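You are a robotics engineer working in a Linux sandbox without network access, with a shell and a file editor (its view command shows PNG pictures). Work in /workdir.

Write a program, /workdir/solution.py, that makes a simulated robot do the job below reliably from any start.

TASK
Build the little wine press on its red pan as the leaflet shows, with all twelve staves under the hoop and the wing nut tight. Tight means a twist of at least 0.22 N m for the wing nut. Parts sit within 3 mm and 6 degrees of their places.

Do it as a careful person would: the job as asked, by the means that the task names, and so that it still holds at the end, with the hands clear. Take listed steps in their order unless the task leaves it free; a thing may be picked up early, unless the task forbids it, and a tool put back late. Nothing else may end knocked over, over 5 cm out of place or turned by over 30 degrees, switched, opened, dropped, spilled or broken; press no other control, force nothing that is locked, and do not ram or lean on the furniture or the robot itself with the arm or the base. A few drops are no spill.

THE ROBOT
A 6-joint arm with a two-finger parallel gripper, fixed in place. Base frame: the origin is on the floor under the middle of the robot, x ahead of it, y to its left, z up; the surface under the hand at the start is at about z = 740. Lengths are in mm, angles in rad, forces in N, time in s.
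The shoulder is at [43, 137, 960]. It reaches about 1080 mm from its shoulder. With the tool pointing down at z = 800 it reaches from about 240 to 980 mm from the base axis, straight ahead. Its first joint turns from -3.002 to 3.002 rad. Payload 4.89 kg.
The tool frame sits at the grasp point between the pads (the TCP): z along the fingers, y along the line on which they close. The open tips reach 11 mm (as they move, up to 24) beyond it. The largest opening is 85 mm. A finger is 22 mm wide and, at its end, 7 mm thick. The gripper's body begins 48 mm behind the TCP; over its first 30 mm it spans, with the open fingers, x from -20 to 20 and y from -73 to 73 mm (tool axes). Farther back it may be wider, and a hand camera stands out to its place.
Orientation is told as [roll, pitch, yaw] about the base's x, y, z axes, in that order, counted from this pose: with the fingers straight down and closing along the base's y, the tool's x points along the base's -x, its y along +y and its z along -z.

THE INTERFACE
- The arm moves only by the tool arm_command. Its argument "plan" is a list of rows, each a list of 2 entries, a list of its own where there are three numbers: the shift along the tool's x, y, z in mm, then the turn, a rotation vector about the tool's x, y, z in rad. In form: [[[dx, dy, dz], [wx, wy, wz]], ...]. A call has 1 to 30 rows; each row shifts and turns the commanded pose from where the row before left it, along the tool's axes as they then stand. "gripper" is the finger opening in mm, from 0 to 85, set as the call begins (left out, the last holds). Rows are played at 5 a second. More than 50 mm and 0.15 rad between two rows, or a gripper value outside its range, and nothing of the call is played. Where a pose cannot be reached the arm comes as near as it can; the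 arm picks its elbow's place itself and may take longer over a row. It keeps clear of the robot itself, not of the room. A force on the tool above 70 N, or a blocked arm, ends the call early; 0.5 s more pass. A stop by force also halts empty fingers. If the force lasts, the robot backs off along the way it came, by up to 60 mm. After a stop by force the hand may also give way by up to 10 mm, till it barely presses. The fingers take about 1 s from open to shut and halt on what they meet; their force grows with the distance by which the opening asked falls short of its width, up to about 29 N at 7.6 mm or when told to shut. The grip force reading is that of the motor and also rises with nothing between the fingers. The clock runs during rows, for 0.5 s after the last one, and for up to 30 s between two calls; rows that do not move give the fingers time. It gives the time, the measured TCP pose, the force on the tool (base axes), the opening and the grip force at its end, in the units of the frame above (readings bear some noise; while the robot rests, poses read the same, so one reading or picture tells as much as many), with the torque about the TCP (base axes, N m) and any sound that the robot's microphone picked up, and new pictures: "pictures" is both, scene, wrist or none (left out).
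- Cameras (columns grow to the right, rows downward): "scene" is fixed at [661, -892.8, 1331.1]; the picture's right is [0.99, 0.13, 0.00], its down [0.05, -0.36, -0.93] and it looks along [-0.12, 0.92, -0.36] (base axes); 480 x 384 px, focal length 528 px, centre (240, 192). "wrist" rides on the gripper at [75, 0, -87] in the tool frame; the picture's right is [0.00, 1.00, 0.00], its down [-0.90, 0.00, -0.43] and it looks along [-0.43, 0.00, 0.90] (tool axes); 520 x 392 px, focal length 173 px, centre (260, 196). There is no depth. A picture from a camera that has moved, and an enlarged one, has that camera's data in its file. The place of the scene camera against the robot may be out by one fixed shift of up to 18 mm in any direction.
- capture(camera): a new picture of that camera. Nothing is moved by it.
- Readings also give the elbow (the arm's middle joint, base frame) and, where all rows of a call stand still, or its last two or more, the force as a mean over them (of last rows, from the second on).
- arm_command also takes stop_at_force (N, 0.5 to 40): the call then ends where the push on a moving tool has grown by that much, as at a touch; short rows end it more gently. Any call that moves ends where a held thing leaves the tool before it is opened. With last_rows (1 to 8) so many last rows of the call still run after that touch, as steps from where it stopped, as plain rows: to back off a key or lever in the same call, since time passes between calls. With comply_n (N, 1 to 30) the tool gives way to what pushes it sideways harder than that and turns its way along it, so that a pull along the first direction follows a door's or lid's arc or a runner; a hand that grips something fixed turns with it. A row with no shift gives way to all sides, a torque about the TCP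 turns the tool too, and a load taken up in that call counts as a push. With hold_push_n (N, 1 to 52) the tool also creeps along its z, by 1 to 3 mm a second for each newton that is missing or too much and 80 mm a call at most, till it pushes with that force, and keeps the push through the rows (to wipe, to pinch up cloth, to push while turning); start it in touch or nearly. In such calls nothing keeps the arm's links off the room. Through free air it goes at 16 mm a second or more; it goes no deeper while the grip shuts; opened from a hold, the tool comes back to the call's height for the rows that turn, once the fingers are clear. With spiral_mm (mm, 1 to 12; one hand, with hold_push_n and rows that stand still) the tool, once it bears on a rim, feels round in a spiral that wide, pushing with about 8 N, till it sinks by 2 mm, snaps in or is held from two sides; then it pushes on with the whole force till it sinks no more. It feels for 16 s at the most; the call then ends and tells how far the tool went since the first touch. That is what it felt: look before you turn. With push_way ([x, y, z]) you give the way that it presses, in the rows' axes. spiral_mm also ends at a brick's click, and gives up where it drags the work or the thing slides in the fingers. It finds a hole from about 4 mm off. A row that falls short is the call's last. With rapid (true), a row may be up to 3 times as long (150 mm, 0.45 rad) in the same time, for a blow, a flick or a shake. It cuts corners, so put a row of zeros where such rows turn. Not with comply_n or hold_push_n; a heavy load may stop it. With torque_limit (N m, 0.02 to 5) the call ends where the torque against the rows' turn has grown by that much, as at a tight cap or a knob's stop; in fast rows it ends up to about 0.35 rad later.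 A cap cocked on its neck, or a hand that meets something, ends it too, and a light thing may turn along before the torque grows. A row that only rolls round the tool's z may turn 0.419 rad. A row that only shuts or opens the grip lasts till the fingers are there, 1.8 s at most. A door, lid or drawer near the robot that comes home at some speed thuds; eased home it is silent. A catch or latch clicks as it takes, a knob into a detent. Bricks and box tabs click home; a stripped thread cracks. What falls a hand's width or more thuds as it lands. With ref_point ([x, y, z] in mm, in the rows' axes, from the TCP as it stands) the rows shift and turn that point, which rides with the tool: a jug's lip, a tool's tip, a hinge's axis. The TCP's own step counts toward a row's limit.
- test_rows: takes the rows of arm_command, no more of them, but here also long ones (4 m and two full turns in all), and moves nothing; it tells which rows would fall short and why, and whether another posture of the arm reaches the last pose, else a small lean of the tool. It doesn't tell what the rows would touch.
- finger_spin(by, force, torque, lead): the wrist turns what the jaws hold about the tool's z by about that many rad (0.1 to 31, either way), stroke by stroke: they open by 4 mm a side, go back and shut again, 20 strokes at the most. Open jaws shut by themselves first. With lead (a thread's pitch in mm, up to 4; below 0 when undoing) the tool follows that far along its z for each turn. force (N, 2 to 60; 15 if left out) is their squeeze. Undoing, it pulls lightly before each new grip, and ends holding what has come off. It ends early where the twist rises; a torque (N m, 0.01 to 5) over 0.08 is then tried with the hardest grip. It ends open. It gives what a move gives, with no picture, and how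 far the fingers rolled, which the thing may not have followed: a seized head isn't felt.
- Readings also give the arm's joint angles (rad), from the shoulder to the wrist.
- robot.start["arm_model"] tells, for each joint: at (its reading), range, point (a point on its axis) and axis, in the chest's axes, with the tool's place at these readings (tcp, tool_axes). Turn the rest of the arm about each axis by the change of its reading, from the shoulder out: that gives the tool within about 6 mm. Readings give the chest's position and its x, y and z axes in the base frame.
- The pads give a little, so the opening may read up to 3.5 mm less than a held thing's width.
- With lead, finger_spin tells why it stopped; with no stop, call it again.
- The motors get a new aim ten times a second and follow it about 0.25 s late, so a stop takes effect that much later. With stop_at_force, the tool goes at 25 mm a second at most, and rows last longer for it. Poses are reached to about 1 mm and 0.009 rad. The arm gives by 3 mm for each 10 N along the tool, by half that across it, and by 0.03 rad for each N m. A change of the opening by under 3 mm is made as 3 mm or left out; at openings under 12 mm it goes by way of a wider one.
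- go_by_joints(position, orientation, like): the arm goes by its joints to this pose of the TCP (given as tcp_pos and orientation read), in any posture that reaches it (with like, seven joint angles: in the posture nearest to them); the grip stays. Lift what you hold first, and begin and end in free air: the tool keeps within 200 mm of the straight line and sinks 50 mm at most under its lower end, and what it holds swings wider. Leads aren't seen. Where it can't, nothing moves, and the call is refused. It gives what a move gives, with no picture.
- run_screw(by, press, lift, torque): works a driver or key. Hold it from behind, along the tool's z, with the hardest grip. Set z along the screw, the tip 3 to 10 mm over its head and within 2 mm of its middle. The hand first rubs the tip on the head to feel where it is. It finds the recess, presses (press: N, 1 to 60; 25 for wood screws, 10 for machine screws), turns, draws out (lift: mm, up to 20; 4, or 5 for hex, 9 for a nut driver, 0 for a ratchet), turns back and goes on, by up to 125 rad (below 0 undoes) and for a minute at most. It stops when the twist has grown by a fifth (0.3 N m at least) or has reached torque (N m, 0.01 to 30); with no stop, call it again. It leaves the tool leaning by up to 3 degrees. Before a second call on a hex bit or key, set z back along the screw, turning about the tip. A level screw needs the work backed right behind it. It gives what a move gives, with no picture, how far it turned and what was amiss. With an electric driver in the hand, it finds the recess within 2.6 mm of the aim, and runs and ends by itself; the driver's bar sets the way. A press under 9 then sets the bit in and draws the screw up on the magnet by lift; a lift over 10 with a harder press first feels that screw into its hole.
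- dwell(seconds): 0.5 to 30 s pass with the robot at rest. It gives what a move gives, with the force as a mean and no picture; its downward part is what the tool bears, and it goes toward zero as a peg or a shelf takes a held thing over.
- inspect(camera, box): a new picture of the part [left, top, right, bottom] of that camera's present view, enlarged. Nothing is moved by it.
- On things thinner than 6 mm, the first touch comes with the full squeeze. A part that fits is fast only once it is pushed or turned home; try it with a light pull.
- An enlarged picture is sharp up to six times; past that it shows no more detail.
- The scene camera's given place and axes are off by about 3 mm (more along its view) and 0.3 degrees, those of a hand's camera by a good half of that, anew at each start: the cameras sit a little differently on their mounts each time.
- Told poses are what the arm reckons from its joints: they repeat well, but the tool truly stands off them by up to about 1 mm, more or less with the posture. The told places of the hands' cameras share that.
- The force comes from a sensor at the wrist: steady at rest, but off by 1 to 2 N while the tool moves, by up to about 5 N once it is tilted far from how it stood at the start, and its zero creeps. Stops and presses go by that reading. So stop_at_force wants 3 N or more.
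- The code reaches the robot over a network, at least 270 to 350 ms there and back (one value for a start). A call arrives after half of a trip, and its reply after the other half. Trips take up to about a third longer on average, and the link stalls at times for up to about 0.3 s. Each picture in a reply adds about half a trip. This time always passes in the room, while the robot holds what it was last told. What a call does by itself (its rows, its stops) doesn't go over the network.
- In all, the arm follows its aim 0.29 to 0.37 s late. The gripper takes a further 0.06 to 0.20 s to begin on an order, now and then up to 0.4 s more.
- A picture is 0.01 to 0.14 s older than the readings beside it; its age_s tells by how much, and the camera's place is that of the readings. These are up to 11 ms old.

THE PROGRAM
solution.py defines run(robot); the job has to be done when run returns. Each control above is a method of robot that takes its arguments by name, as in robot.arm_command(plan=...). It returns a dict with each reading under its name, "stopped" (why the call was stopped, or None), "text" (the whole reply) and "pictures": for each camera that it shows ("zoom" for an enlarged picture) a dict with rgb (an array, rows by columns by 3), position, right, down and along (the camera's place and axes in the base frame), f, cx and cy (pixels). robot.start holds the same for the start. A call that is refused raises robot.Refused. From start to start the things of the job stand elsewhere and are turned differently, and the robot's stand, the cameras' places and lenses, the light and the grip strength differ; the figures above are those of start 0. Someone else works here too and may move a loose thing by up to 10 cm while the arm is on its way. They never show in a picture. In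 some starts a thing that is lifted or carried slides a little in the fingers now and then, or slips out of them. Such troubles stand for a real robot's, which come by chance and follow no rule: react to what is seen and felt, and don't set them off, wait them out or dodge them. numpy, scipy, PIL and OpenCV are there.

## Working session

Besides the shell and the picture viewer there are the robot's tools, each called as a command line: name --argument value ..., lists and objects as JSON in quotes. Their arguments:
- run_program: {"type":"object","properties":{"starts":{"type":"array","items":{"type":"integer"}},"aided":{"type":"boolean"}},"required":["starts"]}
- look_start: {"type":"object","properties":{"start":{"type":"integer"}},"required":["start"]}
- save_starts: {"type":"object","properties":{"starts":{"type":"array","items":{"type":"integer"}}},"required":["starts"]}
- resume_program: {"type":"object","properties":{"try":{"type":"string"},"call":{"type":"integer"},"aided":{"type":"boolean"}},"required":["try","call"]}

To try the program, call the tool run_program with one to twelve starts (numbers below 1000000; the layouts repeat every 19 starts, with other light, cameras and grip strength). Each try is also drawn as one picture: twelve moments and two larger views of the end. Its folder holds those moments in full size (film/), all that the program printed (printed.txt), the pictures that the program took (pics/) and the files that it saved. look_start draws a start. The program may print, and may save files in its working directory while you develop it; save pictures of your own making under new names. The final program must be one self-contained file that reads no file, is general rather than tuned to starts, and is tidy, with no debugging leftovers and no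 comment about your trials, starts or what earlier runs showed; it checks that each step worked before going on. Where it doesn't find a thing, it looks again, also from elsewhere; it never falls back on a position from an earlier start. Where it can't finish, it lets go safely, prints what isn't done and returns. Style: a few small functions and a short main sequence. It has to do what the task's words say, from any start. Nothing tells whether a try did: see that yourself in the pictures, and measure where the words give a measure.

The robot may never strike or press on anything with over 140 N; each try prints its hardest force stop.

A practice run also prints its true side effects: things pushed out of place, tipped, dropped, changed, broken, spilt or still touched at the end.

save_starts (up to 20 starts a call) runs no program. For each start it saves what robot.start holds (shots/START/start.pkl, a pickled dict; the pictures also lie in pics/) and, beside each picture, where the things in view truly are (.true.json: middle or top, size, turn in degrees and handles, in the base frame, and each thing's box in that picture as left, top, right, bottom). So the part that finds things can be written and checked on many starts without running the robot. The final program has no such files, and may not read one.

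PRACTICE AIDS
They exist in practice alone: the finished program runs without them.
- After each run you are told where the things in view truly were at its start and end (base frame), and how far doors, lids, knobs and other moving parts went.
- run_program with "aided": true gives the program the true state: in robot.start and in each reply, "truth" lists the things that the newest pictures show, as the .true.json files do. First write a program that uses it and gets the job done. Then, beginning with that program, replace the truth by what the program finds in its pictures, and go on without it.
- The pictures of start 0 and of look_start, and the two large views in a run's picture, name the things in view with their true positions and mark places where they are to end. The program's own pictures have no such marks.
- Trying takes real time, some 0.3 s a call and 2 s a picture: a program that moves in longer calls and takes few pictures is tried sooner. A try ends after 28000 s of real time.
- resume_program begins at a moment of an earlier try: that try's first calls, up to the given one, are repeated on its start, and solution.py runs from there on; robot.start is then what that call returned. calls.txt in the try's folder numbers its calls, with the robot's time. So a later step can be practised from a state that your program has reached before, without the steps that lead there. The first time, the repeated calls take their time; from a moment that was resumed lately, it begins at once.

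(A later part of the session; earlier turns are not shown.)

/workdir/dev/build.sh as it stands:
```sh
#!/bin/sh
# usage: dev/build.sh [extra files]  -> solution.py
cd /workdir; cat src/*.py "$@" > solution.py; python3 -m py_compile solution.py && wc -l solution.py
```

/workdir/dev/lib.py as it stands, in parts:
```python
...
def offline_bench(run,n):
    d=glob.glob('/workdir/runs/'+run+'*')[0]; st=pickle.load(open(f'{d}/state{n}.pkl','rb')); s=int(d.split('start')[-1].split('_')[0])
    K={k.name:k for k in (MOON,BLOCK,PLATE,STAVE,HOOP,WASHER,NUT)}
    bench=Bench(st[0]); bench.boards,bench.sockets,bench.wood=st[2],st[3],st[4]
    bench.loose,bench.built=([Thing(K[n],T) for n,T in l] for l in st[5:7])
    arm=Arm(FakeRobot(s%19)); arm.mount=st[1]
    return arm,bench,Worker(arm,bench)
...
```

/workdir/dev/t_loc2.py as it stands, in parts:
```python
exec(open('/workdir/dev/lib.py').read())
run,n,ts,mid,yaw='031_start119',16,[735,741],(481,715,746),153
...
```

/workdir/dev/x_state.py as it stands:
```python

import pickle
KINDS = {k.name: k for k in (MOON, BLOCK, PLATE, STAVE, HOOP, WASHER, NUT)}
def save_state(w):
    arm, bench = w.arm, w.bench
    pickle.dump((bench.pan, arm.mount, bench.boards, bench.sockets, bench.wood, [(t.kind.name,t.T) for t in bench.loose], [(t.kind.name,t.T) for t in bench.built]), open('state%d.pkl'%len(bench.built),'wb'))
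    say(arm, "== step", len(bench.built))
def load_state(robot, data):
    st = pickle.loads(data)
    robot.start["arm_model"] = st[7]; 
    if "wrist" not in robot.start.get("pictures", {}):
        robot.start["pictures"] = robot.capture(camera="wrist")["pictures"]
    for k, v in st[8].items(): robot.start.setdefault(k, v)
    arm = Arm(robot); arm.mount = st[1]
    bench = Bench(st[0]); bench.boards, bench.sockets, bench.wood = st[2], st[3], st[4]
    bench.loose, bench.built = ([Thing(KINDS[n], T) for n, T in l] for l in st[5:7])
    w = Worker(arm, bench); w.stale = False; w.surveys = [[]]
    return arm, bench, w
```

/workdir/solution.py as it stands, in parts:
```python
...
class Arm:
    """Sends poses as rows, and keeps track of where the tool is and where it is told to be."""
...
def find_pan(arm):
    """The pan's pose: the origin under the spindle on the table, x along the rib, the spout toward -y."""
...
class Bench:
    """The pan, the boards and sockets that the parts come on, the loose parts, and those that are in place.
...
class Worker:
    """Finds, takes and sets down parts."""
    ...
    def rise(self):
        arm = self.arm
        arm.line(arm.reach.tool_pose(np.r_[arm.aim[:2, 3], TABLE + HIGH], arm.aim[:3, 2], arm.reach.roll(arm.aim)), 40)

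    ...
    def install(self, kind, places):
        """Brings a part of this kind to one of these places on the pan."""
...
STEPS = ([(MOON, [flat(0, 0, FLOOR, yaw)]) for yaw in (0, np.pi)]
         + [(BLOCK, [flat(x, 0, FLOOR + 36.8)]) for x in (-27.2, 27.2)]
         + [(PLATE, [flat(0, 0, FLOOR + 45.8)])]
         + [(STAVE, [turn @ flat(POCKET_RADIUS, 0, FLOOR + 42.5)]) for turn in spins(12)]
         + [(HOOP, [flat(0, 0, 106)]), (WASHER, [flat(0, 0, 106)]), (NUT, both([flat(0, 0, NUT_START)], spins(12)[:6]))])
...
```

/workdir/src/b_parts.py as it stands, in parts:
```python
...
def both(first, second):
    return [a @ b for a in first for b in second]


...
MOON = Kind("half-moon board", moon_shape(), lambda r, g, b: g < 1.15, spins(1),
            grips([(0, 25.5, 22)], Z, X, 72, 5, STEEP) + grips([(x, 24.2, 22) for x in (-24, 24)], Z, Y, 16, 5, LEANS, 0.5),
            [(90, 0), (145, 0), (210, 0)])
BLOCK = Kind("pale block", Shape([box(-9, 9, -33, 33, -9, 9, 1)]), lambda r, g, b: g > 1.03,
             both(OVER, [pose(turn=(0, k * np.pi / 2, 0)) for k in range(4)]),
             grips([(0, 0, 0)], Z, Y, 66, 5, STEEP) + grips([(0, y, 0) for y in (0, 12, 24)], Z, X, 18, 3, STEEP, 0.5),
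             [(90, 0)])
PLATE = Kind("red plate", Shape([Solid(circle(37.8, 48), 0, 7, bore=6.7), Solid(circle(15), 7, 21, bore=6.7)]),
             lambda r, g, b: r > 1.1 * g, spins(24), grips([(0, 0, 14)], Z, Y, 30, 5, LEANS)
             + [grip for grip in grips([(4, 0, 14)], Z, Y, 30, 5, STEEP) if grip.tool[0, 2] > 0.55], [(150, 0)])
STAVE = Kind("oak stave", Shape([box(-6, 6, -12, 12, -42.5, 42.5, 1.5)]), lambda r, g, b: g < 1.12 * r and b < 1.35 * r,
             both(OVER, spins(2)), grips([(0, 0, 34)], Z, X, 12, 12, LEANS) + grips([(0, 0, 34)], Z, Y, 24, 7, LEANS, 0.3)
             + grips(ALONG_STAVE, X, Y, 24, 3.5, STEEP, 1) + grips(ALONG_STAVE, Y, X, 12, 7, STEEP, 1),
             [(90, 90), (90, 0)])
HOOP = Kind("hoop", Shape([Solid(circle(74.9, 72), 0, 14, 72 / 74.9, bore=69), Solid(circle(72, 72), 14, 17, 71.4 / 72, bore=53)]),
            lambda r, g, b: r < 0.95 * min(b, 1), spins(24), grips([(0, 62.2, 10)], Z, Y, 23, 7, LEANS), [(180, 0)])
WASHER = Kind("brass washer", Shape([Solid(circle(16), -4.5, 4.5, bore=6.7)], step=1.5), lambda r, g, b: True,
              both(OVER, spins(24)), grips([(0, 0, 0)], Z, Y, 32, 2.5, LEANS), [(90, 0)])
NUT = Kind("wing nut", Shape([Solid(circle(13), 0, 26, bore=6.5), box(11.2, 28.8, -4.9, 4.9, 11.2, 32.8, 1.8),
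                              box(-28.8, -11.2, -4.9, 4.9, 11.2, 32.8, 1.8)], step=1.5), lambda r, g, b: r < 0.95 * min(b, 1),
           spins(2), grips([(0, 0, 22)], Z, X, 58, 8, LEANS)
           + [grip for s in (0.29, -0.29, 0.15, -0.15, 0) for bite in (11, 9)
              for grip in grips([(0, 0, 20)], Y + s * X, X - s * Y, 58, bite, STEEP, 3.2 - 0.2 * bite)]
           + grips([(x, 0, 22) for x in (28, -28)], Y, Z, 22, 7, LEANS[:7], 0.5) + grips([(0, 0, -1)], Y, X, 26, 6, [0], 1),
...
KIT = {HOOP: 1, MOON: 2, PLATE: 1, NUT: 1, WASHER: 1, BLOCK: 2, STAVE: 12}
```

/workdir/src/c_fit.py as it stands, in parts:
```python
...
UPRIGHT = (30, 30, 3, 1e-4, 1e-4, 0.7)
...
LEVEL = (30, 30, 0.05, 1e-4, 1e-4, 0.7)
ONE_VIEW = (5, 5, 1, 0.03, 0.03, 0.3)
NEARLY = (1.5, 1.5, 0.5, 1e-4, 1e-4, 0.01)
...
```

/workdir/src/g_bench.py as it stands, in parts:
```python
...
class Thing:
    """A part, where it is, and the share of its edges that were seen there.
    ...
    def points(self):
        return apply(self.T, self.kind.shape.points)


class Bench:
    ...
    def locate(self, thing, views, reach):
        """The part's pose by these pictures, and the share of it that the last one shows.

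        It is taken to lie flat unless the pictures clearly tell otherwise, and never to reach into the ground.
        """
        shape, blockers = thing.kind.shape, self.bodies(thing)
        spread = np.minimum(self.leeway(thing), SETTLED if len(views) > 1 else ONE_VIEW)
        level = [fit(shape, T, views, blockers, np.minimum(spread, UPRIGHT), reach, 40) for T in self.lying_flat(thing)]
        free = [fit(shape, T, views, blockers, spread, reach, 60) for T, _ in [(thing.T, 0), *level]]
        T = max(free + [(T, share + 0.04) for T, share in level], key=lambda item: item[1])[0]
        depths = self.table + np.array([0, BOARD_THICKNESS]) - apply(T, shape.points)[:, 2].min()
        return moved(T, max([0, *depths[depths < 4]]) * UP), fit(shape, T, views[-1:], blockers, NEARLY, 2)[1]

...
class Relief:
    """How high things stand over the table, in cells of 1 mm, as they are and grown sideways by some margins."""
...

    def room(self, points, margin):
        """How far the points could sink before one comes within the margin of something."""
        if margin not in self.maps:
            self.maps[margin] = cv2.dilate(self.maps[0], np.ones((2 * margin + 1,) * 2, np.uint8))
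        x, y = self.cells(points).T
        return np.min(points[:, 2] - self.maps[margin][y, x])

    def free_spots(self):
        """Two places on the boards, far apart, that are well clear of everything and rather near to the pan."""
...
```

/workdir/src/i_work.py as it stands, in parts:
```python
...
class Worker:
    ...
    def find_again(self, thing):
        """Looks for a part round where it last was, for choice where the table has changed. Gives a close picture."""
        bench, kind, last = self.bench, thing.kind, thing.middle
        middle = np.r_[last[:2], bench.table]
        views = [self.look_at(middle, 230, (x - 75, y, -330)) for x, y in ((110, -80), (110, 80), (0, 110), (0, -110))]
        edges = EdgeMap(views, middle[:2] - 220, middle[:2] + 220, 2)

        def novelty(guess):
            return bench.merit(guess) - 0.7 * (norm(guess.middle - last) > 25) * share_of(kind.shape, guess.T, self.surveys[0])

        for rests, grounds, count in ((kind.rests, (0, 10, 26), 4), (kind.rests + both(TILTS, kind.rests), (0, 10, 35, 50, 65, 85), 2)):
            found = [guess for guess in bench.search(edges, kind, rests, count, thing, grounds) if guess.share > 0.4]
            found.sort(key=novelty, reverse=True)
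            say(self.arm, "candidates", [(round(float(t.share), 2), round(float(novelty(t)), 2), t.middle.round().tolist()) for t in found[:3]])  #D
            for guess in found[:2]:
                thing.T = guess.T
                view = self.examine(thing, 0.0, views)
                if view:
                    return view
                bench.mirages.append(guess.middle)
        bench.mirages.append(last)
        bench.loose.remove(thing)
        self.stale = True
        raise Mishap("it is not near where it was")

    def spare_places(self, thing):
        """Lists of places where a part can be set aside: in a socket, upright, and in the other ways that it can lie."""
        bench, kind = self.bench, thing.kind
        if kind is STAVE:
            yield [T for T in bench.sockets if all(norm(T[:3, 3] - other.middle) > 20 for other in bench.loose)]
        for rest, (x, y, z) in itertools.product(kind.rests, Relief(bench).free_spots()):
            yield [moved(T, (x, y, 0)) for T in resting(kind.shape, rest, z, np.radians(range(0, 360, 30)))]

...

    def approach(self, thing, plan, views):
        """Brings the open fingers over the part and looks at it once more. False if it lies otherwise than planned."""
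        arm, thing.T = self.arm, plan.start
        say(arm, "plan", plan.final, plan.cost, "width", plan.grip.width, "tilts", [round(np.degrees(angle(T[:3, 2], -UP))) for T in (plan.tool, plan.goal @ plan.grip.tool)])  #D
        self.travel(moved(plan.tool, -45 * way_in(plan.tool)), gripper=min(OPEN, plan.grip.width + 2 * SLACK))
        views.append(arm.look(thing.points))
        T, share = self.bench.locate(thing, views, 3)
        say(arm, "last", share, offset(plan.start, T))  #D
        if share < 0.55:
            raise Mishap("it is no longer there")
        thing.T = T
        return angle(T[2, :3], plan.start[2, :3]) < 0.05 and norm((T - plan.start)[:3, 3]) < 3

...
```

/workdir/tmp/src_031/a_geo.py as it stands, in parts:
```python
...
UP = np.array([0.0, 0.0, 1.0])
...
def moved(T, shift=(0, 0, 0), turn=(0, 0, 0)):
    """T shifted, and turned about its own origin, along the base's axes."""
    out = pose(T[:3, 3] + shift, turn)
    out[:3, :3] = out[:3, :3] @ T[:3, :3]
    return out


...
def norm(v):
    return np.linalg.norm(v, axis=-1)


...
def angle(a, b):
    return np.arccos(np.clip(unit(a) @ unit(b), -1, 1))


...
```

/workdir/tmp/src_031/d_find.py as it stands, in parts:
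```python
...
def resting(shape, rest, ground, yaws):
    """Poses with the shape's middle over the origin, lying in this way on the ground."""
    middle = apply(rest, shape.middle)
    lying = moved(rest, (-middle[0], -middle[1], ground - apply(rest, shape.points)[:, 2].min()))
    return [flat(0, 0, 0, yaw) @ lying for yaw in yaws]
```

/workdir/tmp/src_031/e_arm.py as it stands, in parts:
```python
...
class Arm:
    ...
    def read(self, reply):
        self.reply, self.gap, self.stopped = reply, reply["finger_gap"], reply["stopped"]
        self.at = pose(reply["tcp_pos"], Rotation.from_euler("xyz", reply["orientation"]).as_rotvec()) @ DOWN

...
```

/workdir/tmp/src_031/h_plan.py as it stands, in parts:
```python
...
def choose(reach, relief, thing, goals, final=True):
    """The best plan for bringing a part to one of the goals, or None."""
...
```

View /workdir/tmp/a.png

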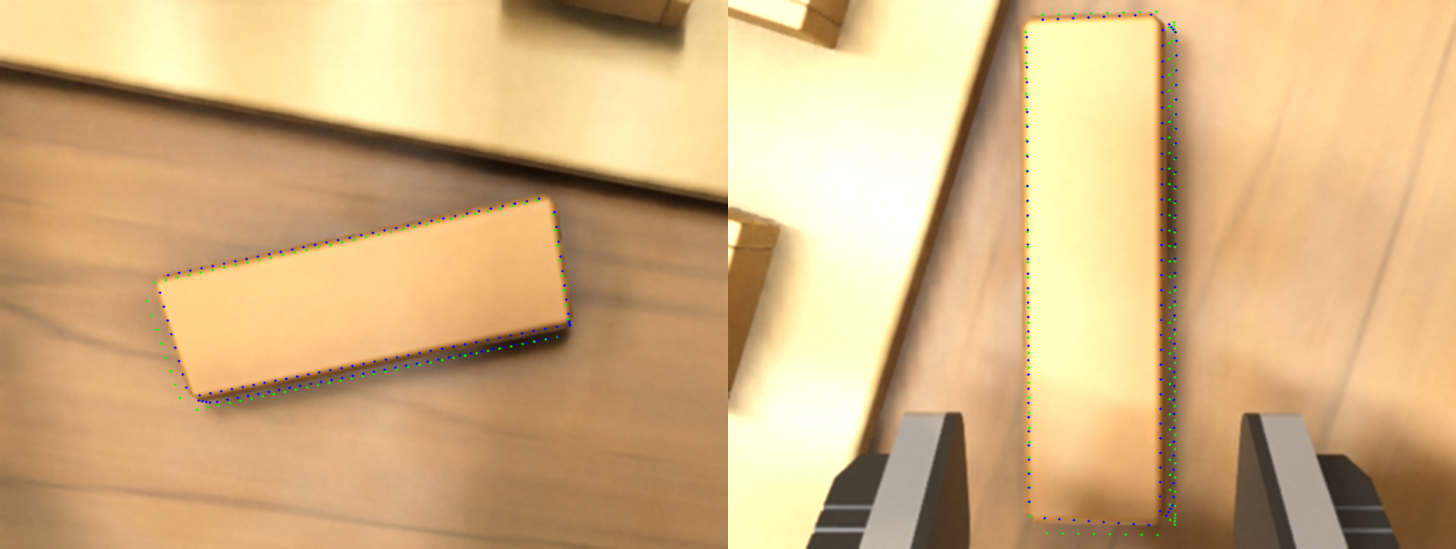

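```bash
cd /workdir && python3 - <<'EOF'
p='src/g_bench.py'; s=open(p).read()
s=s.replace('''        It is taken to lie flat unless the pictures clearly tell otherwise, and never to reach into the ground.
''','''        On even ground it is taken to lie flat unless they clearly tell otherwise. It never reaches into the ground.
''')
s=s.replace('np.minimum(spread, UPRIGHT), reach, 40)','np.minimum(spread, ON_GROUND), reach, 40)')
s=s.replace('''        T = max(free + [(T, share + 0.04) for T, share in level], key=lambda item: item[1])[0]
''','''        favour = 0.18 if np.ptp(Relief(self, thing).heights(thing.points, 2)) < 1 else 0.04
        T = max(free + [(T, share + favour) for T, share in level], key=lambda item: item[1])[0]
''')
s=s.replace("max([0, *depths[depths < 4]])","max(0, depths[int(depths[1] < 4)])")
s=s.replace('''    def room(self, points, margin):
        """How far the points could sink before one comes within the margin of something."""
        if margin''','''    def heights(self, points, margin):
        if margin''')
s=s.replace('''        return np.min(points[:, 2] - self.maps[margin][y, x])
''','''        return self.maps[margin][y, x]

    def room(self, points, margin):
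        """How far the points could sink before one comes within the margin of something."""
        return np.min(points[:, 2] - self.heights(points, margin))
''')
open(p,'w').write(s)
p='src/c_fit.py'; s=open(p).read()
s=s.replace('ONE_VIEW =','ON_GROUND = (5, 5, 0.3, 1e-4, 1e-4, 0.3)\nONE_VIEW =')
open(p,'w').write(s)
EOF
python3 dev/t_loc.py 2>&1 | sed 's/np.float64//g' | tail -16; grep -n "== step 19" runs/031_start1{15,16,18,21,22}/log.txt; head -3 runs/031_start115/calls.txt; awk '$2>=868 && $2<=878' runs/031_start115/calls.txt | cut -c1-80
```

```text
031_start118 739.41 [ 1.2 -0.7  0.3]
   0.88 [ 111.6 -503.8  762.6] [-16.  74.  -0.] 0.2
    plan (False, (2.88), 58, 45, 45, 0, (751.3))
   0.9 [ 111.7 -504.1  763. ] [-14.  75.  -1.] 0.4
    plan (False, (2.89), 58, 46, 45, 2, (750.2))
031_start121 739.41 [ 0.1 -0.2 -2.9]
   0.83 [809.3 146.8 760.3] [ 20.  66. -12.] 0.2
    plan (False, (0.87), 22, 24, 16, -12, (751.0))
   0.84 [809.  146.8 757.1] [ 13.  73. -11.] 0.3
    plan (False, (0.91), 22, 11, 0, -11, (751.1))
031_start119 0.03 [483.8 717.6 745.7] [-90.   0.   0.]
031_start119 0.73 [482.2 716.5 745.7] [-90.  -0.  -0.]
    plan (False, (2.26), 24, 23, 67, 0, (742.2))
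031_start120 0.11 [739.9 -90.6 745.1] [-90.  -0.   0.]
031_start120 0.8 [740.5 -90.  745.1] [-90.  -0.   0.]
    plan (False, (2.33), 24, 23, 67, 0, (741.6))
runs/031_start115/log.txt:208: 872 == step 19
runs/031_start116/log.txt:190: 802 == step 19
runs/031_start118/log.txt:225:1044 == step 19
runs/031_start121/log.txt:208: 914 == step 19
runs/031_start122/log.txt:185: 775 == step 19
1 0.2 s inspect
2 1.3 s inspect
3 5.8 s arm_command
362 868.2 s arm_command
363 870.0 s arm_command
364 872.0 s arm_command
365 872.3 s inspect
366 877.3 s arm_command
367 877.6 s inspect
```

```bash
cd /workdir && ls -ld --time-style=full-iso runs/031_start115 runs/031_start122 runs/031_start11[5-9]/film.png runs/031_start12*/film.png solution.py | awk '{print $7,$9}'; cat > dev/x_nut.py <<'EOF'

def run(robot):
    arm = Arm(robot)
    w = Worker(arm, Bench(find_pan(arm)))
    try:
        w.install(*STEPS[-1])
        print("ok", arm.reply["time"])
    except Stuck as e:
        print(e)
    w.rise()
EOF
dev/build.sh dev/x_state.py dev/x_nut.py
```

```text
12:17:30.265092142 runs/031_start115
00:00:00.000000000 runs/031_start115/film.png
00:00:00.000000000 runs/031_start116/film.png
00:00:00.000000000 runs/031_start117/film.png
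00:00:00.000000000 runs/031_start118/film.png
00:00:00.000000000 runs/031_start119/film.png
00:00:00.000000000 runs/031_start120/film.png
00:00:00.000000000 runs/031_start121/film.png
12:13:20.609081612 runs/031_start122
00:00:00.000000000 runs/031_start122/film.png
11:41:44.541001639 solution.py
1402 solution.py
```

run_program --starts '[115,116,118,121,122,124]'

```text
start 115: the program ran to its end; ended at 562 s after 262 calls; force stops 0; side effects: none; picture: runs/032_start115/film.png
truly, at the start (base frame, mm): press pan middle [388.0, -541.0, 810.0], turned 143.0 degrees; oak stave middle [766.0, -368.0, 792.0], turned -138.0 degrees; oak stave middle [718.0, -412.0, 792.0], turned -138.0 degrees; oak stave middle [670.0, -455.0, 792.0], turned -138.0 degrees; oak stave middle [622.0, -499.0, 792.0], turned -138.0 degrees; oak stave middle [722.0, -320.0, 792.0], turned -138.0 degrees; oak stave middle [674.0, -364.0, 792.0], turned -138.0 degrees; oak stave middle [626.0, -407.0, 792.0], turned -138.0 degrees; oak stave middle [578.0, -451.0, 792.0], turned -138.0 degrees; oak stave middle [679.0, -272.0, 792.0], turned -138.0 degrees; oak stave middle [630.0, -316.0, 792.0], turned -138.0 degrees; oak stave middle [582.0, -359.0, 792.0], turned -138.0 degrees; oak stave middle [534.0, -403.0, 792.0], turned -138.0 degrees; half-moon board middle [151.0, -678.0, 766.0], turned -129.0 degrees; pale block middle [624.0, -190.0, 759.0], turned -19.0 degrees; half-moon board middle [70.0, -780.0, 766.0], turned -129.0 degrees
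truly, at the end (base frame, mm): press pan middle [388.0, -541.0, 810.0], turned 143.0 degrees; oak stave middle [766.0, -368.0, 792.0], turned -138.0 degrees; oak stave middle [718.0, -412.0, 792.0], turned -138.0 degrees; oak stave middle [670.0, -455.0, 792.0], turned -138.0 degrees; oak stave middle [622.0, -499.0, 792.0], turned -138.0 degrees; oak stave middle [722.0, -320.0, 792.0], turned -138.0 degrees; oak stave middle [674.0, -364.0, 792.0], turned -138.0 degrees; oak stave middle [626.0, -407.0, 792.0], turned -138.0 degrees; oak stave middle [578.0, -451.0, 792.0], turned -138.0 degrees; oak stave middle [679.0, -272.0, 792.0], turned -138.0 degrees; oak stave middle [631.0, -316.0, 792.0], turned -138.0 degrees; oak stave middle [582.0, -359.0, 792.0], turned -138.0 degrees; oak stave middle [534.0, -403.0, 792.0], turned -138.0 degrees; half-moon board middle [151.0, -678.0, 766.0], turned -129.0 degrees; pale block middle [624.0, -190.0, 759.0], turned -19.0 degrees; half-moon board middle [70.0, -780.0, 766.0], turned -129.0 degrees
wing nut: it is no longer there; trying again
the wing nut could not be put in its place

start 116: the program ran to its end; ended at 199 s after 82 calls; force stops 0; side effects: none; picture: runs/032_start116/film.png
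truly, at the start (base frame, mm): press pan middle [627.0, -148.0, 810.0], turned 96.0 degrees; oak stave middle [746.0, 268.0, 792.0], turned -92.0 degrees; oak stave middle [744.0, 204.0, 792.0], turned -92.0 degrees; oak stave middle [742.0, 139.0, 792.0], turned -92.0 degrees; oak stave middle [740.0, 74.0, 792.0], turned -92.0 degrees; oak stave middle [681.0, 270.0, 792.0], turned -92.0 degrees; oak stave middle [679.0, 205.0, 792.0], turned -92.0 degrees; oak stave middle [677.0, 141.0, 792.0], turned -92.0 degrees; oak stave middle [675.0, 76.0, 792.0], turned -92.0 degrees; oak stave middle [616.0, 272.0, 792.0], turned -92.0 degrees; oak stave middle [614.0, 207.0, 792.0], turned -92.0 degrees; oak stave middle [612.0, 142.0, 792.0], turned -92.0 degrees; oak stave middle [610.0, 77.0, 792.0], turned -92.0 degrees; half-moon board middle [469.0, -375.0, 766.0], turned 152.0 degrees; pale block middle [558.0, 143.0, 759.0], turned -6.0 degrees; half-moon board middle [458.0, -526.0, 765.0], turned -109.0 degrees
truly, at the end (base frame, mm): press pan middle [627.0, -148.0, 810.0], turned 96.0 degrees; oak stave middle [746.0, 268.0, 792.0], turned -92.0 degrees; oak stave middle [744.0, 204.0, 792.0], turned -92.0 degrees; oak stave middle [742.0, 139.0, 792.0], turned -92.0 degrees; oak stave middle [740.0, 74.0, 792.0], turned -92.0 degrees; oak stave middle [681.0, 270.0, 792.0], turned -92.0 degrees; oak stave middle [679.0, 205.0, 792.0], turned -92.0 degrees; oak stave middle [677.0, 141.0, 792.0], turned -92.0 degrees; oak stave middle [675.0, 76.0, 792.0], turned -92.0 degrees; oak stave middle [616.0, 272.0, 792.0], turned -92.0 degrees; oak stave middle [614.0, 207.0, 792.0], turned -92.0 degrees; oak stave middle [612.0, 142.0, 792.0], turned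 -92.0 degrees; oak stave middle [610.0, 77.0, 792.0], turned -92.0 degrees; half-moon board middle [469.0, -375.0, 766.0], turned 152.0 degrees; pale block middle [558.0, 143.0, 759.0], turned -6.0 degrees; half-moon board middle [458.0, -526.0, 765.0], turned -109.0 degrees
ok 196.4

start 118: the program ran to its end; ended at 241 s after 103 calls; force stops 0; side effects: none; picture: runs/032_start118/film.png
truly, at the start (base frame, mm): press pan middle [279.0, -452.0, 810.0], turned 122.0 degrees; oak stave middle [640.0, -238.0, 792.0], turned -132.0 degrees; oak stave middle [597.0, -286.0, 792.0], turned -132.0 degrees; oak stave middle [553.0, -334.0, 792.0], turned -132.0 degrees; oak stave middle [510.0, -382.0, 792.0], turned -132.0 degrees; oak stave middle [592.0, -194.0, 792.0], turned -132.0 degrees; oak stave middle [549.0, -242.0, 792.0], turned -132.0 degrees; oak stave middle [505.0, -291.0, 792.0], turned -132.0 degrees; oak stave middle [461.0, -339.0, 792.0], turned -132.0 degrees; oak stave middle [544.0, -150.0, 792.0], turned -132.0 degrees; oak stave middle [500.0, -199.0, 792.0], turned -132.0 degrees; oak stave middle [457.0, -247.0, 792.0], turned -132.0 degrees; oak stave middle [413.0, -295.0, 792.0], turned -132.0 degrees; half-moon board middle [20.0, -543.0, 766.0], turned 149.0 degrees; pale block middle [609.0, -123.0, 755.0], turned 133.0 degrees; half-moon board middle [-105.0, -683.0, 766.0], turned -150.0 degrees
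truly, at the end (base frame, mm): press pan middle [279.0, -452.0, 810.0], turned 122.0 degrees; oak stave middle [640.0, -238.0, 792.0], turned -132.0 degrees; oak stave middle [597.0, -286.0, 792.0], turned -132.0 degrees; oak stave middle [553.0, -334.0, 792.0], turned -132.0 degrees; oak stave middle [510.0, -382.0, 792.0], turned -132.0 degrees; oak stave middle [592.0, -194.0, 792.0], turned -132.0 degrees; oak stave middle [549.0, -242.0, 792.0], turned -132.0 degrees; oak stave middle [505.0, -291.0, 792.0], turned -132.0 degrees; oak stave middle [461.0, -339.0, 792.0], turned -132.0 degrees; oak stave middle [544.0, -150.0, 792.0], turned -132.0 degrees; oak stave middle [500.0, -199.0, 792.0], turned -132.0 degrees; oak stave middle [457.0, -247.0, 792.0], turned -132.0 degrees; oak stave middle [413.0, -295.0, 792.0], turned -132.0 degrees; half-moon board middle [20.0, -543.0, 766.0], turned 149.0 degrees; pale block middle [609.0, -123.0, 755.0], turned 133.0 degrees; half-moon board middle [-105.0, -683.0, 766.0], turned -151.0 degrees
wing nut: the part slipped out of the fingers; trying again
ok 238.7

start 121: the program ran to its end; ended at 200 s after 81 calls; force stops 0; side effects: none; picture: runs/032_start121/film.png
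truly, at the start (base frame, mm): press pan middle [516.0, 462.0, 810.0], turned 126.0 degrees; oak stave middle [320.0, 859.0, 792.0], turned -44.0 degrees; oak stave middle [367.0, 814.0, 792.0], turned -44.0 degrees; oak stave middle [414.0, 769.0, 792.0], turned -44.0 degrees; oak stave middle [460.0, 723.0, 792.0], turned -44.0 degrees; oak stave middle [275.0, 813.0, 792.0], turned -44.0 degrees; oak stave middle [322.0, 767.0, 792.0], turned -44.0 degrees; oak stave middle [368.0, 722.0, 792.0], turned -44.0 degrees; oak stave middle [415.0, 677.0, 792.0], turned -44.0 degrees; oak stave middle [230.0, 766.0, 792.0], turned -44.0 degrees; oak stave middle [277.0, 721.0, 792.0], turned -44.0 degrees; oak stave middle [323.0, 675.0, 792.0], turned -44.0 degrees; oak stave middle [370.0, 630.0, 792.0], turned -44.0 degrees; half-moon board middle [666.0, 176.0, 766.0], turned -32.0 degrees; pale block middle [220.0, 708.0, 759.0], turned -114.0 degrees; half-moon board middle [722.0, 80.0, 766.0], turned 62.0 degrees
truly, at the end (base frame, mm): press pan middle [516.0, 462.0, 810.0], turned 126.0 degrees; oak stave middle [320.0, 859.0, 792.0], turned -44.0 degrees; oak stave middle [367.0, 814.0, 792.0], turned -44.0 degrees; oak stave middle [414.0, 769.0, 792.0], turned -44.0 degrees; oak stave middle [460.0, 723.0, 792.0], turned -44.0 degrees; oak stave middle [275.0, 813.0, 792.0], turned -44.0 degrees; oak stave middle [322.0, 767.0, 792.0], turned -44.0 degrees; oak stave middle [368.0, 722.0, 792.0], turned -44.0 degrees; oak stave middle [415.0, 677.0, 792.0], turned -44.0 degrees; oak stave middle [230.0, 766.0, 792.0], turned -44.0 degrees; oak stave middle [277.0, 721.0, 792.0], turned -44.0 degrees; oak stave middle [323.0, 675.0, 792.0], turned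 -44.0 degrees; oak stave middle [370.0, 630.0, 792.0], turned -44.0 degrees; half-moon board middle [666.0, 176.0, 766.0], turned -32.0 degrees; pale block middle [220.0, 708.0, 759.0], turned -114.0 degrees; half-moon board middle [722.0, 80.0, 766.0], turned 62.0 degrees
ok 197.3

start 122: the program ran to its end; ended at 170 s after 68 calls; force stops 0; side effects: none; picture: runs/032_start122/film.png
truly, at the start (base frame, mm): press pan middle [487.0, 458.0, 810.0], turned 88.0 degrees; oak stave middle [294.0, 832.0, 792.0], turned -44.0 degrees; oak stave middle [340.0, 786.0, 792.0], turned -44.0 degrees; oak stave middle [387.0, 741.0, 792.0], turned -44.0 degrees; oak stave middle [433.0, 695.0, 792.0], turned -44.0 degrees; oak stave middle [248.0, 785.0, 792.0], turned -44.0 degrees; oak stave middle [295.0, 740.0, 792.0], turned -44.0 degrees; oak stave middle [341.0, 694.0, 792.0], turned -44.0 degrees; oak stave middle [388.0, 649.0, 792.0], turned -44.0 degrees; oak stave middle [203.0, 739.0, 792.0], turned -44.0 degrees; oak stave middle [249.0, 693.0, 792.0], turned -44.0 degrees; oak stave middle [296.0, 648.0, 792.0], turned -44.0 degrees; oak stave middle [342.0, 602.0, 792.0], turned -44.0 degrees; half-moon board middle [571.0, 172.0, 766.0], turned -19.0 degrees; pale block middle [120.0, 656.0, 759.0], turned -62.0 degrees; half-moon board middle [667.0, 98.0, 766.0], turned -76.0 degrees
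truly, at the end (base frame, mm): press pan middle [487.0, 458.0, 810.0], turned 88.0 degrees; oak stave middle [294.0, 832.0, 792.0], turned -44.0 degrees; oak stave middle [340.0, 786.0, 792.0], turned -44.0 degrees; oak stave middle [387.0, 741.0, 792.0], turned -44.0 degrees; oak stave middle [433.0, 695.0, 792.0], turned -44.0 degrees; oak stave middle [248.0, 785.0, 792.0], turned -44.0 degrees; oak stave middle [295.0, 740.0, 792.0], turned -44.0 degrees; oak stave middle [341.0, 694.0, 792.0], turned -44.0 degrees; oak stave middle [388.0, 649.0, 792.0], turned -44.0 degrees; oak stave middle [203.0, 739.0, 792.0], turned -44.0 degrees; oak stave middle [249.0, 693.0, 792.0], turned -44.0 degrees; oak stave middle [296.0, 648.0, 792.0], turned -44.0 degrees; oak stave middle [342.0, 602.0, 792.0], turned -44.0 degrees; half-moon board middle [571.0, 172.0, 766.0], turned -19.0 degrees; pale block middle [120.0, 656.0, 759.0], turned -62.0 degrees; half-moon board middle [667.0, 98.0, 766.0], turned -76.0 degrees
ok 167.6

start 124: the program ran to its end; ended at 236 s after 95 calls; force stops 0; side effects: none; picture: runs/032_start124/film.png
truly, at the start (base frame, mm): press pan middle [698.0, -170.0, 810.0], turned -33.0 degrees; oak stave middle [850.0, 225.0, 792.0], turned -90.0 degrees; oak stave middle [850.0, 160.0, 792.0], turned -90.0 degrees; oak stave middle [850.0, 95.0, 792.0], turned -90.0 degrees; oak stave middle [850.0, 30.0, 792.0], turned -90.0 degrees; oak stave middle [785.0, 225.0, 792.0], turned -90.0 degrees; oak stave middle [785.0, 160.0, 792.0], turned -90.0 degrees; oak stave middle [785.0, 95.0, 792.0], turned -90.0 degrees; oak stave middle [785.0, 30.0, 792.0], turned -90.0 degrees; oak stave middle [720.0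, 225.0, 792.0], turned -90.0 degrees; oak stave middle [720.0, 160.0, 792.0], turned -90.0 degrees; oak stave middle [720.0, 95.0, 792.0], turned -90.0 degrees; oak stave middle [720.0, 30.0, 792.0], turned -90.0 degrees; half-moon board middle [632.0, -423.0, 766.0], turned 16.0 degrees; pale block middle [594.0, 131.0, 759.0], turned -44.0 degrees; half-moon board middle [612.0, -538.0, 766.0], turned -90.0 degrees
truly, at the end (base frame, mm): press pan middle [698.0, -170.0, 810.0], turned -33.0 degrees; oak stave middle [850.0, 225.0, 792.0], turned -90.0 degrees; oak stave middle [850.0, 160.0, 792.0], turned -90.0 degrees; oak stave middle [850.0, 95.0, 792.0], turned -90.0 degrees; oak stave middle [850.0, 30.0, 792.0], turned -90.0 degrees; oak stave middle [785.0, 225.0, 792.0], turned -90.0 degrees; oak stave middle [785.0, 160.0, 792.0], turned -90.0 degrees; oak stave middle [785.0, 95.0, 792.0], turned -90.0 degrees; oak stave middle [785.0, 30.0, 792.0], turned -90.0 degrees; oak stave middle [720.0, 225.0, 792.0], turned -90.0 degrees; oak stave middle [720.0, 160.0, 792.0], turned -90.0 degrees; oak stave middle [720.0, 95.0, 792.0], turned -90.0 degrees; oak stave middle [720.0, 30.0, 792.0], turned -90.0 degrees; half-moon board middle [632.0, -423.0, 766.0], turned 16.0 degrees; pale block middle [594.0, 131.0, 759.0], turned -44.0 degrees; half-moon board middle [612.0, -538.0, 766.0], turned -90.0 degrees
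ok 233.0
```

```bash
cd /workdir; ls -l --time-style=full-iso runs/032_start115/log.txt | awk '{print $7}'; for s in 115 116 118 121 122 124; do echo "== $s"; grep -v "^racked\|^boards\|^pan\|^hoop\|^half\|^red\|^brass\|^pale" runs/032_start$s/log.txt | head -$([ $s = 115 ] && echo 44 || echo 30) | cut -c1-110; done
```

```text
14:37:50.401447289
== 115
  71 stock 0.78
wing nut [0.75, 0.32]
 111 seen wing nut 0.92 [-0.1, 0.2, 0.2, -2.2, -0.4, 0.4]
 111 plan False 2.39 width 58 tilts [30, 60]
 116 last 0.09 [0.0, -0.0, 0.0, -0.0, -0.0, -0.0]
 116 MISHAP it is no longer there
 120 seen wing nut 0.04 [0.1, -0.0, -0.3, -0.8, 5.5, -16.0]
 134 candidates [(0.76, 0.73, [132.0, -813.0, 761.0]), (0.76, 0.73, [132.0, -813.0, 761.0]), (0.75, 0.72, [132
 142 seen wing nut 0.9 [-0.2, 1.0, 0.0, -0.4, -0.0, -0.0]
 142 plan False 1.18 width 22 tilts [32, 0]
 149 last 0.9 [0.1, 0.0, 0.0, 0.0, -0.1, 0.0]
 155 grip 22.0 [0.1, -0.2, -0.0, -0.1, -0.0, -0.2]
 163 held 0.8 0.91 gap 22.0 [0.0, -0.5, 1.6, 0.0, -0.0, 0.3]
 168 down [0.12, 0.24, -0.56] [0.1, 0.4, 0.4] True
 175 seen wing nut 0.88 [0.2, 0.6, -0.2, -0.3, -0.2, 0.1]
 175 plan False 0.83 width 22 tilts [16, 16]
 180 last 0.92 [-0.1, 0.0, -0.0, -0.0, -0.0, -0.0]
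 186 grip 22.0 [-0.1, -0.6, -0.3, 0.0, 0.1, 0.0]
 191 held 0.87 0.92 gap 22.0 [0.3, -0.0, 1.0, -0.0, 0.0, 0.2]
 195 down [0.59, -0.69, -0.88] [-0.5, -0.4, 0.3] True
 202 seen wing nut 0.83 [-0.0, 1.0, -0.8, 0.0, 0.3, 0.1]
 202 plan False 0.83 width 22 tilts [16, 16]
 207 last 0.92 [-0.1, 0.0, 0.0, -0.0, -0.0, -0.0]
 214 grip 22.0 [-0.4, 0.1, -0.0, 0.0, 0.1, 0.1]
 218 held 0.91 0.92 gap 22.0 [0.2, 0.1, 0.9, -0.0, -0.0, 0.1]
 223 down [0.22, -0.13, -1.14] [0.0, 0.0, 0.5] True
 230 seen wing nut 0.88 [0.1, 1.2, -0.8, 0.4, 1.5, 0.1]
 230 plan False 0.83 width 22 tilts [16, 16]
 235 last 0.91 [-0.1, 0.0, 0.2, -0.0, -0.0, -0.0]
 241 grip 22.0 [0.1, -0.6, -0.4, -0.1, 0.0, -0.1]
 246 held 0.89 0.93 gap 22.0 [0.4, 0.1, 1.2, -0.0, 0.0, 0.2]
 250 down [0.51, -0.57, -1.28] [-0.1, 0.8, -0.1] True
 258 seen wing nut 0.84 [0.2, 1.3, 0.2, -0.4, -0.5, 0.1]
 258 plan False 0.83 width 22 tilts [16, 16]
 262 last 0.92 [-0.0, 0.0, 0.1, -0.0, -0.1, -0.0]
 269 grip 22.0 [-0.7, -0.1, -0.6, -0.1, -0.2, -0.2]
 273 held 0.91 0.93 gap 22.0 [0.2, 0.1, 1.1, -0.0, 0.0, 0.2]
 278 down [0.21, -0.55, -1.06] [-0.3, 0.6, 0.9] True
 285 seen wing nut 0.89 [0.2, 1.0, 0.3, -0.3, -0.3, 0.2]
 285 plan False 0.83 width 22 tilts [16, 16]
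 290 last 0.92 [-0.1, 0.0, 0.0, -0.0, -0.0, -0.0]
 296 grip 22.0 [0.3, -0.2, -0.2, 0.3, -0.1, 0.0]
 301 held 0.91 0.92 gap 22.0 [0.1, -0.3, 0.5, 0.0, -0.0, -0.1]
 306 down [0.55, -0.51, -0.49] [-0.7, 0.4, 0.4] True
== 116
  72 stock 0.79
wing nut [0.7, 0.32]
 111 seen wing nut 0.87 [-0.5, 1.0, -0.2, 0.1, -0.1, -1.1]
 111 plan False 1.19 width 22 tilts [32, 0]
 116 last 0.89 [-0.1, -0.0, 0.1, -0.0, 0.2, -0.0]
 122 grip 22.0 [0.2, 0.0, -0.2, -0.2, 0.0, 0.1]
 128 held 0.88 0.92 gap 22.0 [-0.0, 0.2, 0.3, -0.0, -0.0, -0.1]
 133 down [-0.29, 0.17, 0.17] [-0.1, -0.6, -0.2] True
 142 seen wing nut 0.92 [0.6, -0.2, -0.0, -0.2, -0.2, 0.2]
 142 plan False 2.62 width 58 tilts [30, 60]
 146 last 0.92 [0.0, -0.0, 0.1, -0.0, -0.1, -0.0]
 152 grip 58.3 [-0.2, -0.1, 0.1, 0.1, 0.1, -0.2]
 161 held 0.92 0.94 gap 58.3 [-0.4, -0.1, 0.3, -0.1, 0.0, 0.0]
 165 down [-0.06, -0.91, -0.33] [-2.9, 1.8, -0.7] True
 173 seen wing nut 0.92 [-0.8, 0.0, 0.3, 0.4, -0.0, -0.8]
 173 plan True 0.07 width 58 tilts [0, 0]
 176 last 0.94 [0.2, 0.0, 0.0, 0.0, -0.0, -0.1]
 182 grip 58.1 [-0.1, 0.1, -0.5, -0.1, 0.2, -0.1]
 188 held 0.87 0.89 gap 58.1 [-0.1, 0.2, 0.3, -0.1, -0.0, 0.0]
 188 guide 0.89 [0.0, -0.0, 0.3, 0.0, 0.0, 0.0]
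 193 down [-0.3, 0.25, -0.03] [-0.5, -0.6, -0.2] True
 196 lies 0.89 [-0.1, 0.3, 0.1, 0.1, -0.0, -0.1]
== 118
  73 stock 0.76
wing nut [0.79, 0.43]
 108 seen wing nut 0.86 [0.0, 1.4, -0.5, 0.2, -0.0, 0.1]
 108 plan False 0.69 width 22 tilts [0, 16]
 113 last 0.87 [-0.3, -0.0, 0.3, -0.6, -0.1, 0.0]
 119 grip 21.9 [-0.2, 0.4, -0.3, -0.0, -0.1, 0.0]
 122 MISHAP the part slipped out of the fingers
 132 seen wing nut 0.42 [-1.3, 0.1, 2.2, 0.3, 1.7, 0.1]
 145 candidates [(0.78, 0.54, [98.0, -517.0, 761.0]), (0.78, 0.54, [98.0, -517.0, 761.0]), (0.77, 0.53, [98.0,
 153 seen wing nut 0.91 [0.4, 1.7, -0.1, 0.8, -0.1, 0.2]
 153 plan False 1.05 width 58 tilts [0, 0]
 158 last 0.9 [-0.2, 0.1, 0.1, -0.1, -0.0, -0.1]
 164 grip 58.5 [-0.1, 0.1, 0.2, 0.2, -0.0, 0.1]
 169 held 0.89 0.92 gap 58.5 [0.1, 0.4, 2.3, 0.0, 0.0, -0.0]
 173 down [-0.58, -0.41, -2.32] [0.1, -1.0, 0.9] True
 180 seen wing nut 0.89 [1.1, 2.2, -0.2, 0.3, 0.1, 0.2]
 180 plan False 3.15 width 58 tilts [45, 45]
 184 last 0.91 [-0.0, 0.0, 0.2, -0.0, -0.0, -0.0]
 191 grip 58.5 [0.2, -0.5, -0.2, -0.1, 0.2, 0.1]
 199 held 0.9 0.92 gap 58.5 [0.9, 0.3, 0.9, -0.1, -0.1, -0.0]
 204 down [0.07, -0.19, -1.83] [1.1, -1.6, -0.7] True
 211 seen wing nut 0.9 [-0.1, -0.0, 2.0, 0.3, -0.1, -0.5]
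 211 plan True 0.41 width 58 tilts [10, 10]
 215 last 0.93 [0.1, 0.1, -0.0, -0.0, -0.0, 0.1]
 222 grip 57.9 [0.2, 0.4, 0.4, 0.1, -0.0, 0.1]
 227 held 0.88 0.9 gap 57.9 [0.1, 0.5, 1.2, -0.1, -0.0, -0.1]
 227 guide 0.86 [-0.0, -0.3, -0.3, 0.0, -0.0, 0.0]
 231 down [0.45, -0.51, 19.05] [-0.3, -0.4, -1.6] True
 234 push [-0.15, -0.21, 0.15] [-0.6, 1.4, 7.6] None
 239 lies 0.91 [0.2, 0.1, -0.1, -0.1, -0.0, 0.2]
== 121
  73 stock 0.85
wing nut [0.75, 0.37]
 112 seen wing nut 0.92 [0.3, 0.1, -0.0, 0.6, -0.1, 0.0]
 112 plan False 0.88 width 22 tilts [20, 11]
 117 last 0.89 [-0.1, -0.4, 0.0, 0.4, -0.0, -0.2]
 123 grip 22.0 [-0.1, 0.2, -0.1, 0.1, 0.2, 0.2]
 128 held 0.78 0.9 gap 22.0 [0.1, -0.1, 0.1, 0.0, -0.1, -0.1]
 133 down [0.57, -0.54, -1.89] [0.7, -0.3, 0.0] True
 142 seen wing nut 0.92 [0.3, 1.9, -0.4, 0.1, 0.4, 0.2]
 142 plan False 2.45 width 58 tilts [30, 60]
 146 last 0.91 [0.1, -0.0, 0.1, -0.0, -0.1, -0.0]
 153 grip 58.4 [0.2, 0.2, -0.3, 0.2, 0.1, -0.1]
 162 held 0.9 0.94 gap 58.4 [-0.3, -0.3, 0.2, -0.0, -0.0, 0.1]
 166 down [-0.34, -0.74, 0.03] [2.8, -0.2, 3.3] True
 174 seen wing nut 0.95 [0.2, -0.1, 0.0, 0.1, 0.0, -0.5]
 174 plan True 0.01 width 58 tilts [0, 0]
 177 last 0.95 [0.1, -0.1, -0.0, -0.0, -0.0, -0.0]
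 183 grip 58.0 [0.7, 0.1, -0.3, -0.0, -0.2, -0.1]
 189 held 0.89 0.92 gap 58.0 [0.2, 0.1, 1.7, -0.0, 0.1, 0.0]
 189 guide 0.91 [0.1, 0.1, 0.2, 0.0, -0.0, 0.0]
 193 down [0.35, 0.24, -1.08] [0.6, -0.5, 0.0] True
 197 lies 0.91 [-0.1, 0.1, 0.1, 0.1, -0.0, 0.2]
== 122
  74 stock 0.77
wing nut [0.72, 0.36]
 113 seen wing nut 0.92 [-0.3, 1.9, -0.6, 2.2, -0.2, 0.1]
 113 plan False 2.61 width 58 tilts [37, 53]
 118 last 0.94 [0.1, 0.0, 0.0, 0.0, -0.0, -0.0]
 124 grip 58.0 [-0.1, 0.1, -0.3, 0.1, -0.1, -0.1]
 132 held 0.88 0.92 gap 58.0 [0.9, -0.2, 0.6, 0.1, 0.0, -0.0]
 137 down [-0.02, 0.44, -0.4] [0.0, 1.0, 0.5] True
 144 seen wing nut 0.92 [0.2, 0.8, 0.5, 0.1, -0.0, 0.0]
 144 plan True 0.0 width 58 tilts [0, 0]
 148 last 0.9 [-0.0, 0.0, -0.0, -0.0, -0.0, -0.0]
 154 grip 58.0 [-0.1, -0.5, -0.1, 0.1, 0.0, 0.0]
 160 held 0.86 0.86 gap 58.0 [0.0, 0.1, 0.7, 0.0, 0.0, -0.0]
 160 guide 0.9 [-0.1, 0.1, 0.3, 0.0, -0.0, 0.0]
 164 down [-0.12, -0.19, -0.36] [0.5, -0.4, 0.3] True
 168 lies 0.9 [-0.4, -0.0, 0.1, -0.1, -0.0, 0.3]
== 124
  74 stock 0.72
wing nut [0.64, 0.33]
 114 seen wing nut 0.86 [0.9, 2.2, -0.3, 1.7, -0.4, -0.9]
 114 plan False 0.67 width 22 tilts [0, 16]
 119 last 0.9 [0.0, -0.0, -0.1, -0.0, -0.0, 0.0]
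 126 grip 22.0 [0.5, 0.3, -0.3, -0.0, -0.0, 0.1]
 134 held 0.74 0.91 gap 22.0 [-1.6, -0.4, 0.9, 0.1, -0.2, 0.4]
 138 down [-0.69, -0.51, -1.28] [0.1, 0.4, -0.9] True
 146 seen wing nut 0.81 [0.2, 1.5, 0.2, 0.2, 0.6, -0.1]
 146 plan False 0.78 width 22 tilts [16, 16]
 150 last 0.88 [0.1, -0.0, -0.2, 0.0, 0.0, -0.0]
 157 grip 22.0 [0.3, 0.5, -0.4, 0.0, 0.0, -0.2]
 165 held 0.84 0.91 gap 22.0 [-0.3, 0.1, 1.1, -0.0, -0.0, 0.1]
 169 down [0.16, 0.3, -1.48] [-0.2, 0.5, 1.6] True
 178 seen wing nut 0.87 [0.4, 1.5, 0.2, 0.0, -0.6, 0.1]
 178 plan False 2.46 width 58 tilts [37, 53]
 182 last 0.89 [-0.2, 0.0, -0.1, -0.0, -0.0, -0.0]
 189 grip 58.3 [0.1, 0.2, 0.1, -0.0, 0.0, -0.1]
 197 held 0.9 0.91 gap 58.3 [1.3, -0.3, 1.1, 0.1, -0.0, -0.0]
 202 down [-0.26, -0.49, -0.11] [0.2, -0.8, 0.2] True
 210 seen wing nut 0.9 [0.3, -0.3, 0.2, 0.3, 0.0, -0.6]
 210 plan True 0.0 width 58 tilts [0, 0]
 213 last 0.87 [0.0, 0.0, -0.0, -0.0, -0.0, -0.0]
 219 grip 58.0 [0.0, 0.2, -0.4, 0.1, 0.1, -0.2]
 225 held 0.85 0.85 gap 58.0 [-0.0, -0.0, 0.9, -0.0, -0.0, 0.0]
 225 guide 0.84 [-0.2, -0.1, -0.1, -0.0, 0.0, 0.0]
 229 down [0.45, 0.01, -0.13] [-0.1, 0.4, 0.5] True
 233 lies 0.89 [-0.0, -0.3, -0.1, -0.1, 0.0, -0.1]
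```

```bash
cd /workdir && python3 - <<'EOF'
p='src/i_work.py'; s=open(p).read()
a=s.index('    def spare_places('); b=s.index('    def approach(')
s=s[:a]+'''    def spare_places(self, thing, relief):
        """Lists of places where a part can be set aside: upright, or so that it can be stood up next, or anyhow."""
        bench, kind, spots = self.bench, thing.kind, list(Relief(self.bench).free_spots())
        places = [[moved(T, (x, y, 0)) for T in resting(kind.shape, rest, z, np.radians(range(0, 360, 30)))]
                  for rest in kind.rests for x, y, z in spots]
        upright, lying = places[:len(spots)], places[len(spots):]
        if kind is STAVE:
            upright.insert(0, [T for T in bench.sockets if all(norm(T[:3, 3] - other.middle) > 20 for other in bench.loose)])
        yield from upright
        for group in lying:
            if choose(self.arm.reach, relief, thing, group):
                yield [T for T in group if any(choose(self.arm.reach, relief, Thing(kind, T), goals) for goals in upright)]
        yield from lying

    def plan_for(self, thing, goals, without=()):
        """A plan that brings the part to one of the goals if it stands upright, or else to a spare place."""
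        reach, relief = self.arm.reach, Relief(self.bench, thing, *without)
        upright = max(T[2, 2] for T in both([thing.T], thing.kind.twins)) > 0.8
        spares = (choose(reach, relief, thing, places, final=False) for places in self.spare_places(thing, relief))
        return upright and choose(reach, relief, thing, goals) or next(filter(None, spares), None)

'''+s[b:]
s=s.replace('''            for guess in found[:2]:
''','''            for guess in found[:1] + [other for other in found if norm(other.middle - found[0].middle) > 8][:1]:
''')
open(p,'w').write(s)
EOF
cat > dev/t_park.py <<'EOF'
exec(open('/workdir/dev/lib.py').read())
note=lambda *a: None
def deg(T): return round(np.degrees(angle(T[:3,2],-UP)))
rng=np.random.default_rng(1)
for r in sys.argv[1:]:
  for kind in (NUT,STAVE,BLOCK,MOON,PLATE,HOOP,WASHER):
    for ri,rest in enumerate(kind.rests):
        if ri==0 or kind is NUT and ri in(2,3): continue
        out=[]; t0=time.time()
        for k in range(4):
            arm,b,w=offline_bench(r,99); th=[t for t in b.loose if t.kind is kind][0]
            b.loose=[t for t in b.loose if list(KIT).index(t.kind)==6 and kind is not STAVE and kind in (MOON,BLOCK,PLATE) or t is th or t.kind is WASHER]
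            x,y,z=next(Relief(b,th).free_spots())+np.r_[rng.uniform(-30,30,2),0]
            th.T=moved(resting(kind.shape,rest,z,[k*np.pi/2+.4])[0],(x,y,0)); goals=both([b.pan],[p for kk,p in STEPS if kk is kind][0]); s=''
            for n in range(5):
                p=w.plan_for(th,goals)
                if not p: s+='X'; break
                th.T=p.goal; s+='F' if p.final else 'p'
                if p.final: break
            out.append(s)
        print(r,kind.name,ri,out,round(time.time()-t0),flush=True)
EOF
(python3 dev/t_park.py 029_start96 > tmp/p1.txt 2>&1 &) ; timeout 500 python3 dev/t_park.py 029_start103 > tmp/p2.txt 2>&1; sleep 10; cat tmp/p1.txt tmp/p2.txt
```

```text
029_start96 wing nut 1 ['pF', 'pF', 'pF', 'pF'] 3
029_start96 wing nut 4 ['ppF', 'ppF', 'ppF', 'ppF'] 26
029_start96 oak stave 1 ['pF', 'pF', 'pF', 'pF'] 3
029_start96 oak stave 2 ['pF', 'pF', 'pF', 'pF'] 2
029_start96 pale block 1 ['pF', 'pF', 'pF', 'pF'] 2
029_start96 half-moon board 1 ['X', 'pF', 'pF', 'pF'] 1
029_start96 half-moon board 2 ['X', 'X', 'X', 'X'] 1
029_start96 half-moon board 3 ['X', 'X', 'X', 'X'] 1
029_start96 red plate 1 ['X', 'X', 'X', 'X'] 1
029_start96 hoop 1 ['X', 'X', 'X', 'X'] 1
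029_start96 brass washer 1 ['X', 'pF', 'X', 'pF'] 3
029_start103 wing nut 1 ['pF', 'pF', 'pF', 'pF'] 3
029_start103 wing nut 4 ['ppF', 'ppF', 'ppF', 'ppF'] 23
029_start103 oak stave 1 ['pF', 'pF', 'pF', 'pF'] 3
029_start103 oak stave 2 ['pF', 'pF', 'pF', 'pF'] 2
029_start103 pale block 1 ['pF', 'pF', 'pF', 'pF'] 2
029_start103 half-moon board 1 ['pF', 'X', 'pF', 'pF'] 1
029_start103 half-moon board 2 ['X', 'X', 'X', 'X'] 1
029_start103 half-moon board 3 ['X', 'X', 'X', 'X'] 1
029_start103 red plate 1 ['X', 'X', 'X', 'X'] 1
029_start103 hoop 1 ['X', 'X', 'X', 'X'] 1
029_start103 brass washer 1 ['pF', 'X', 'pF', 'X'] 3
```

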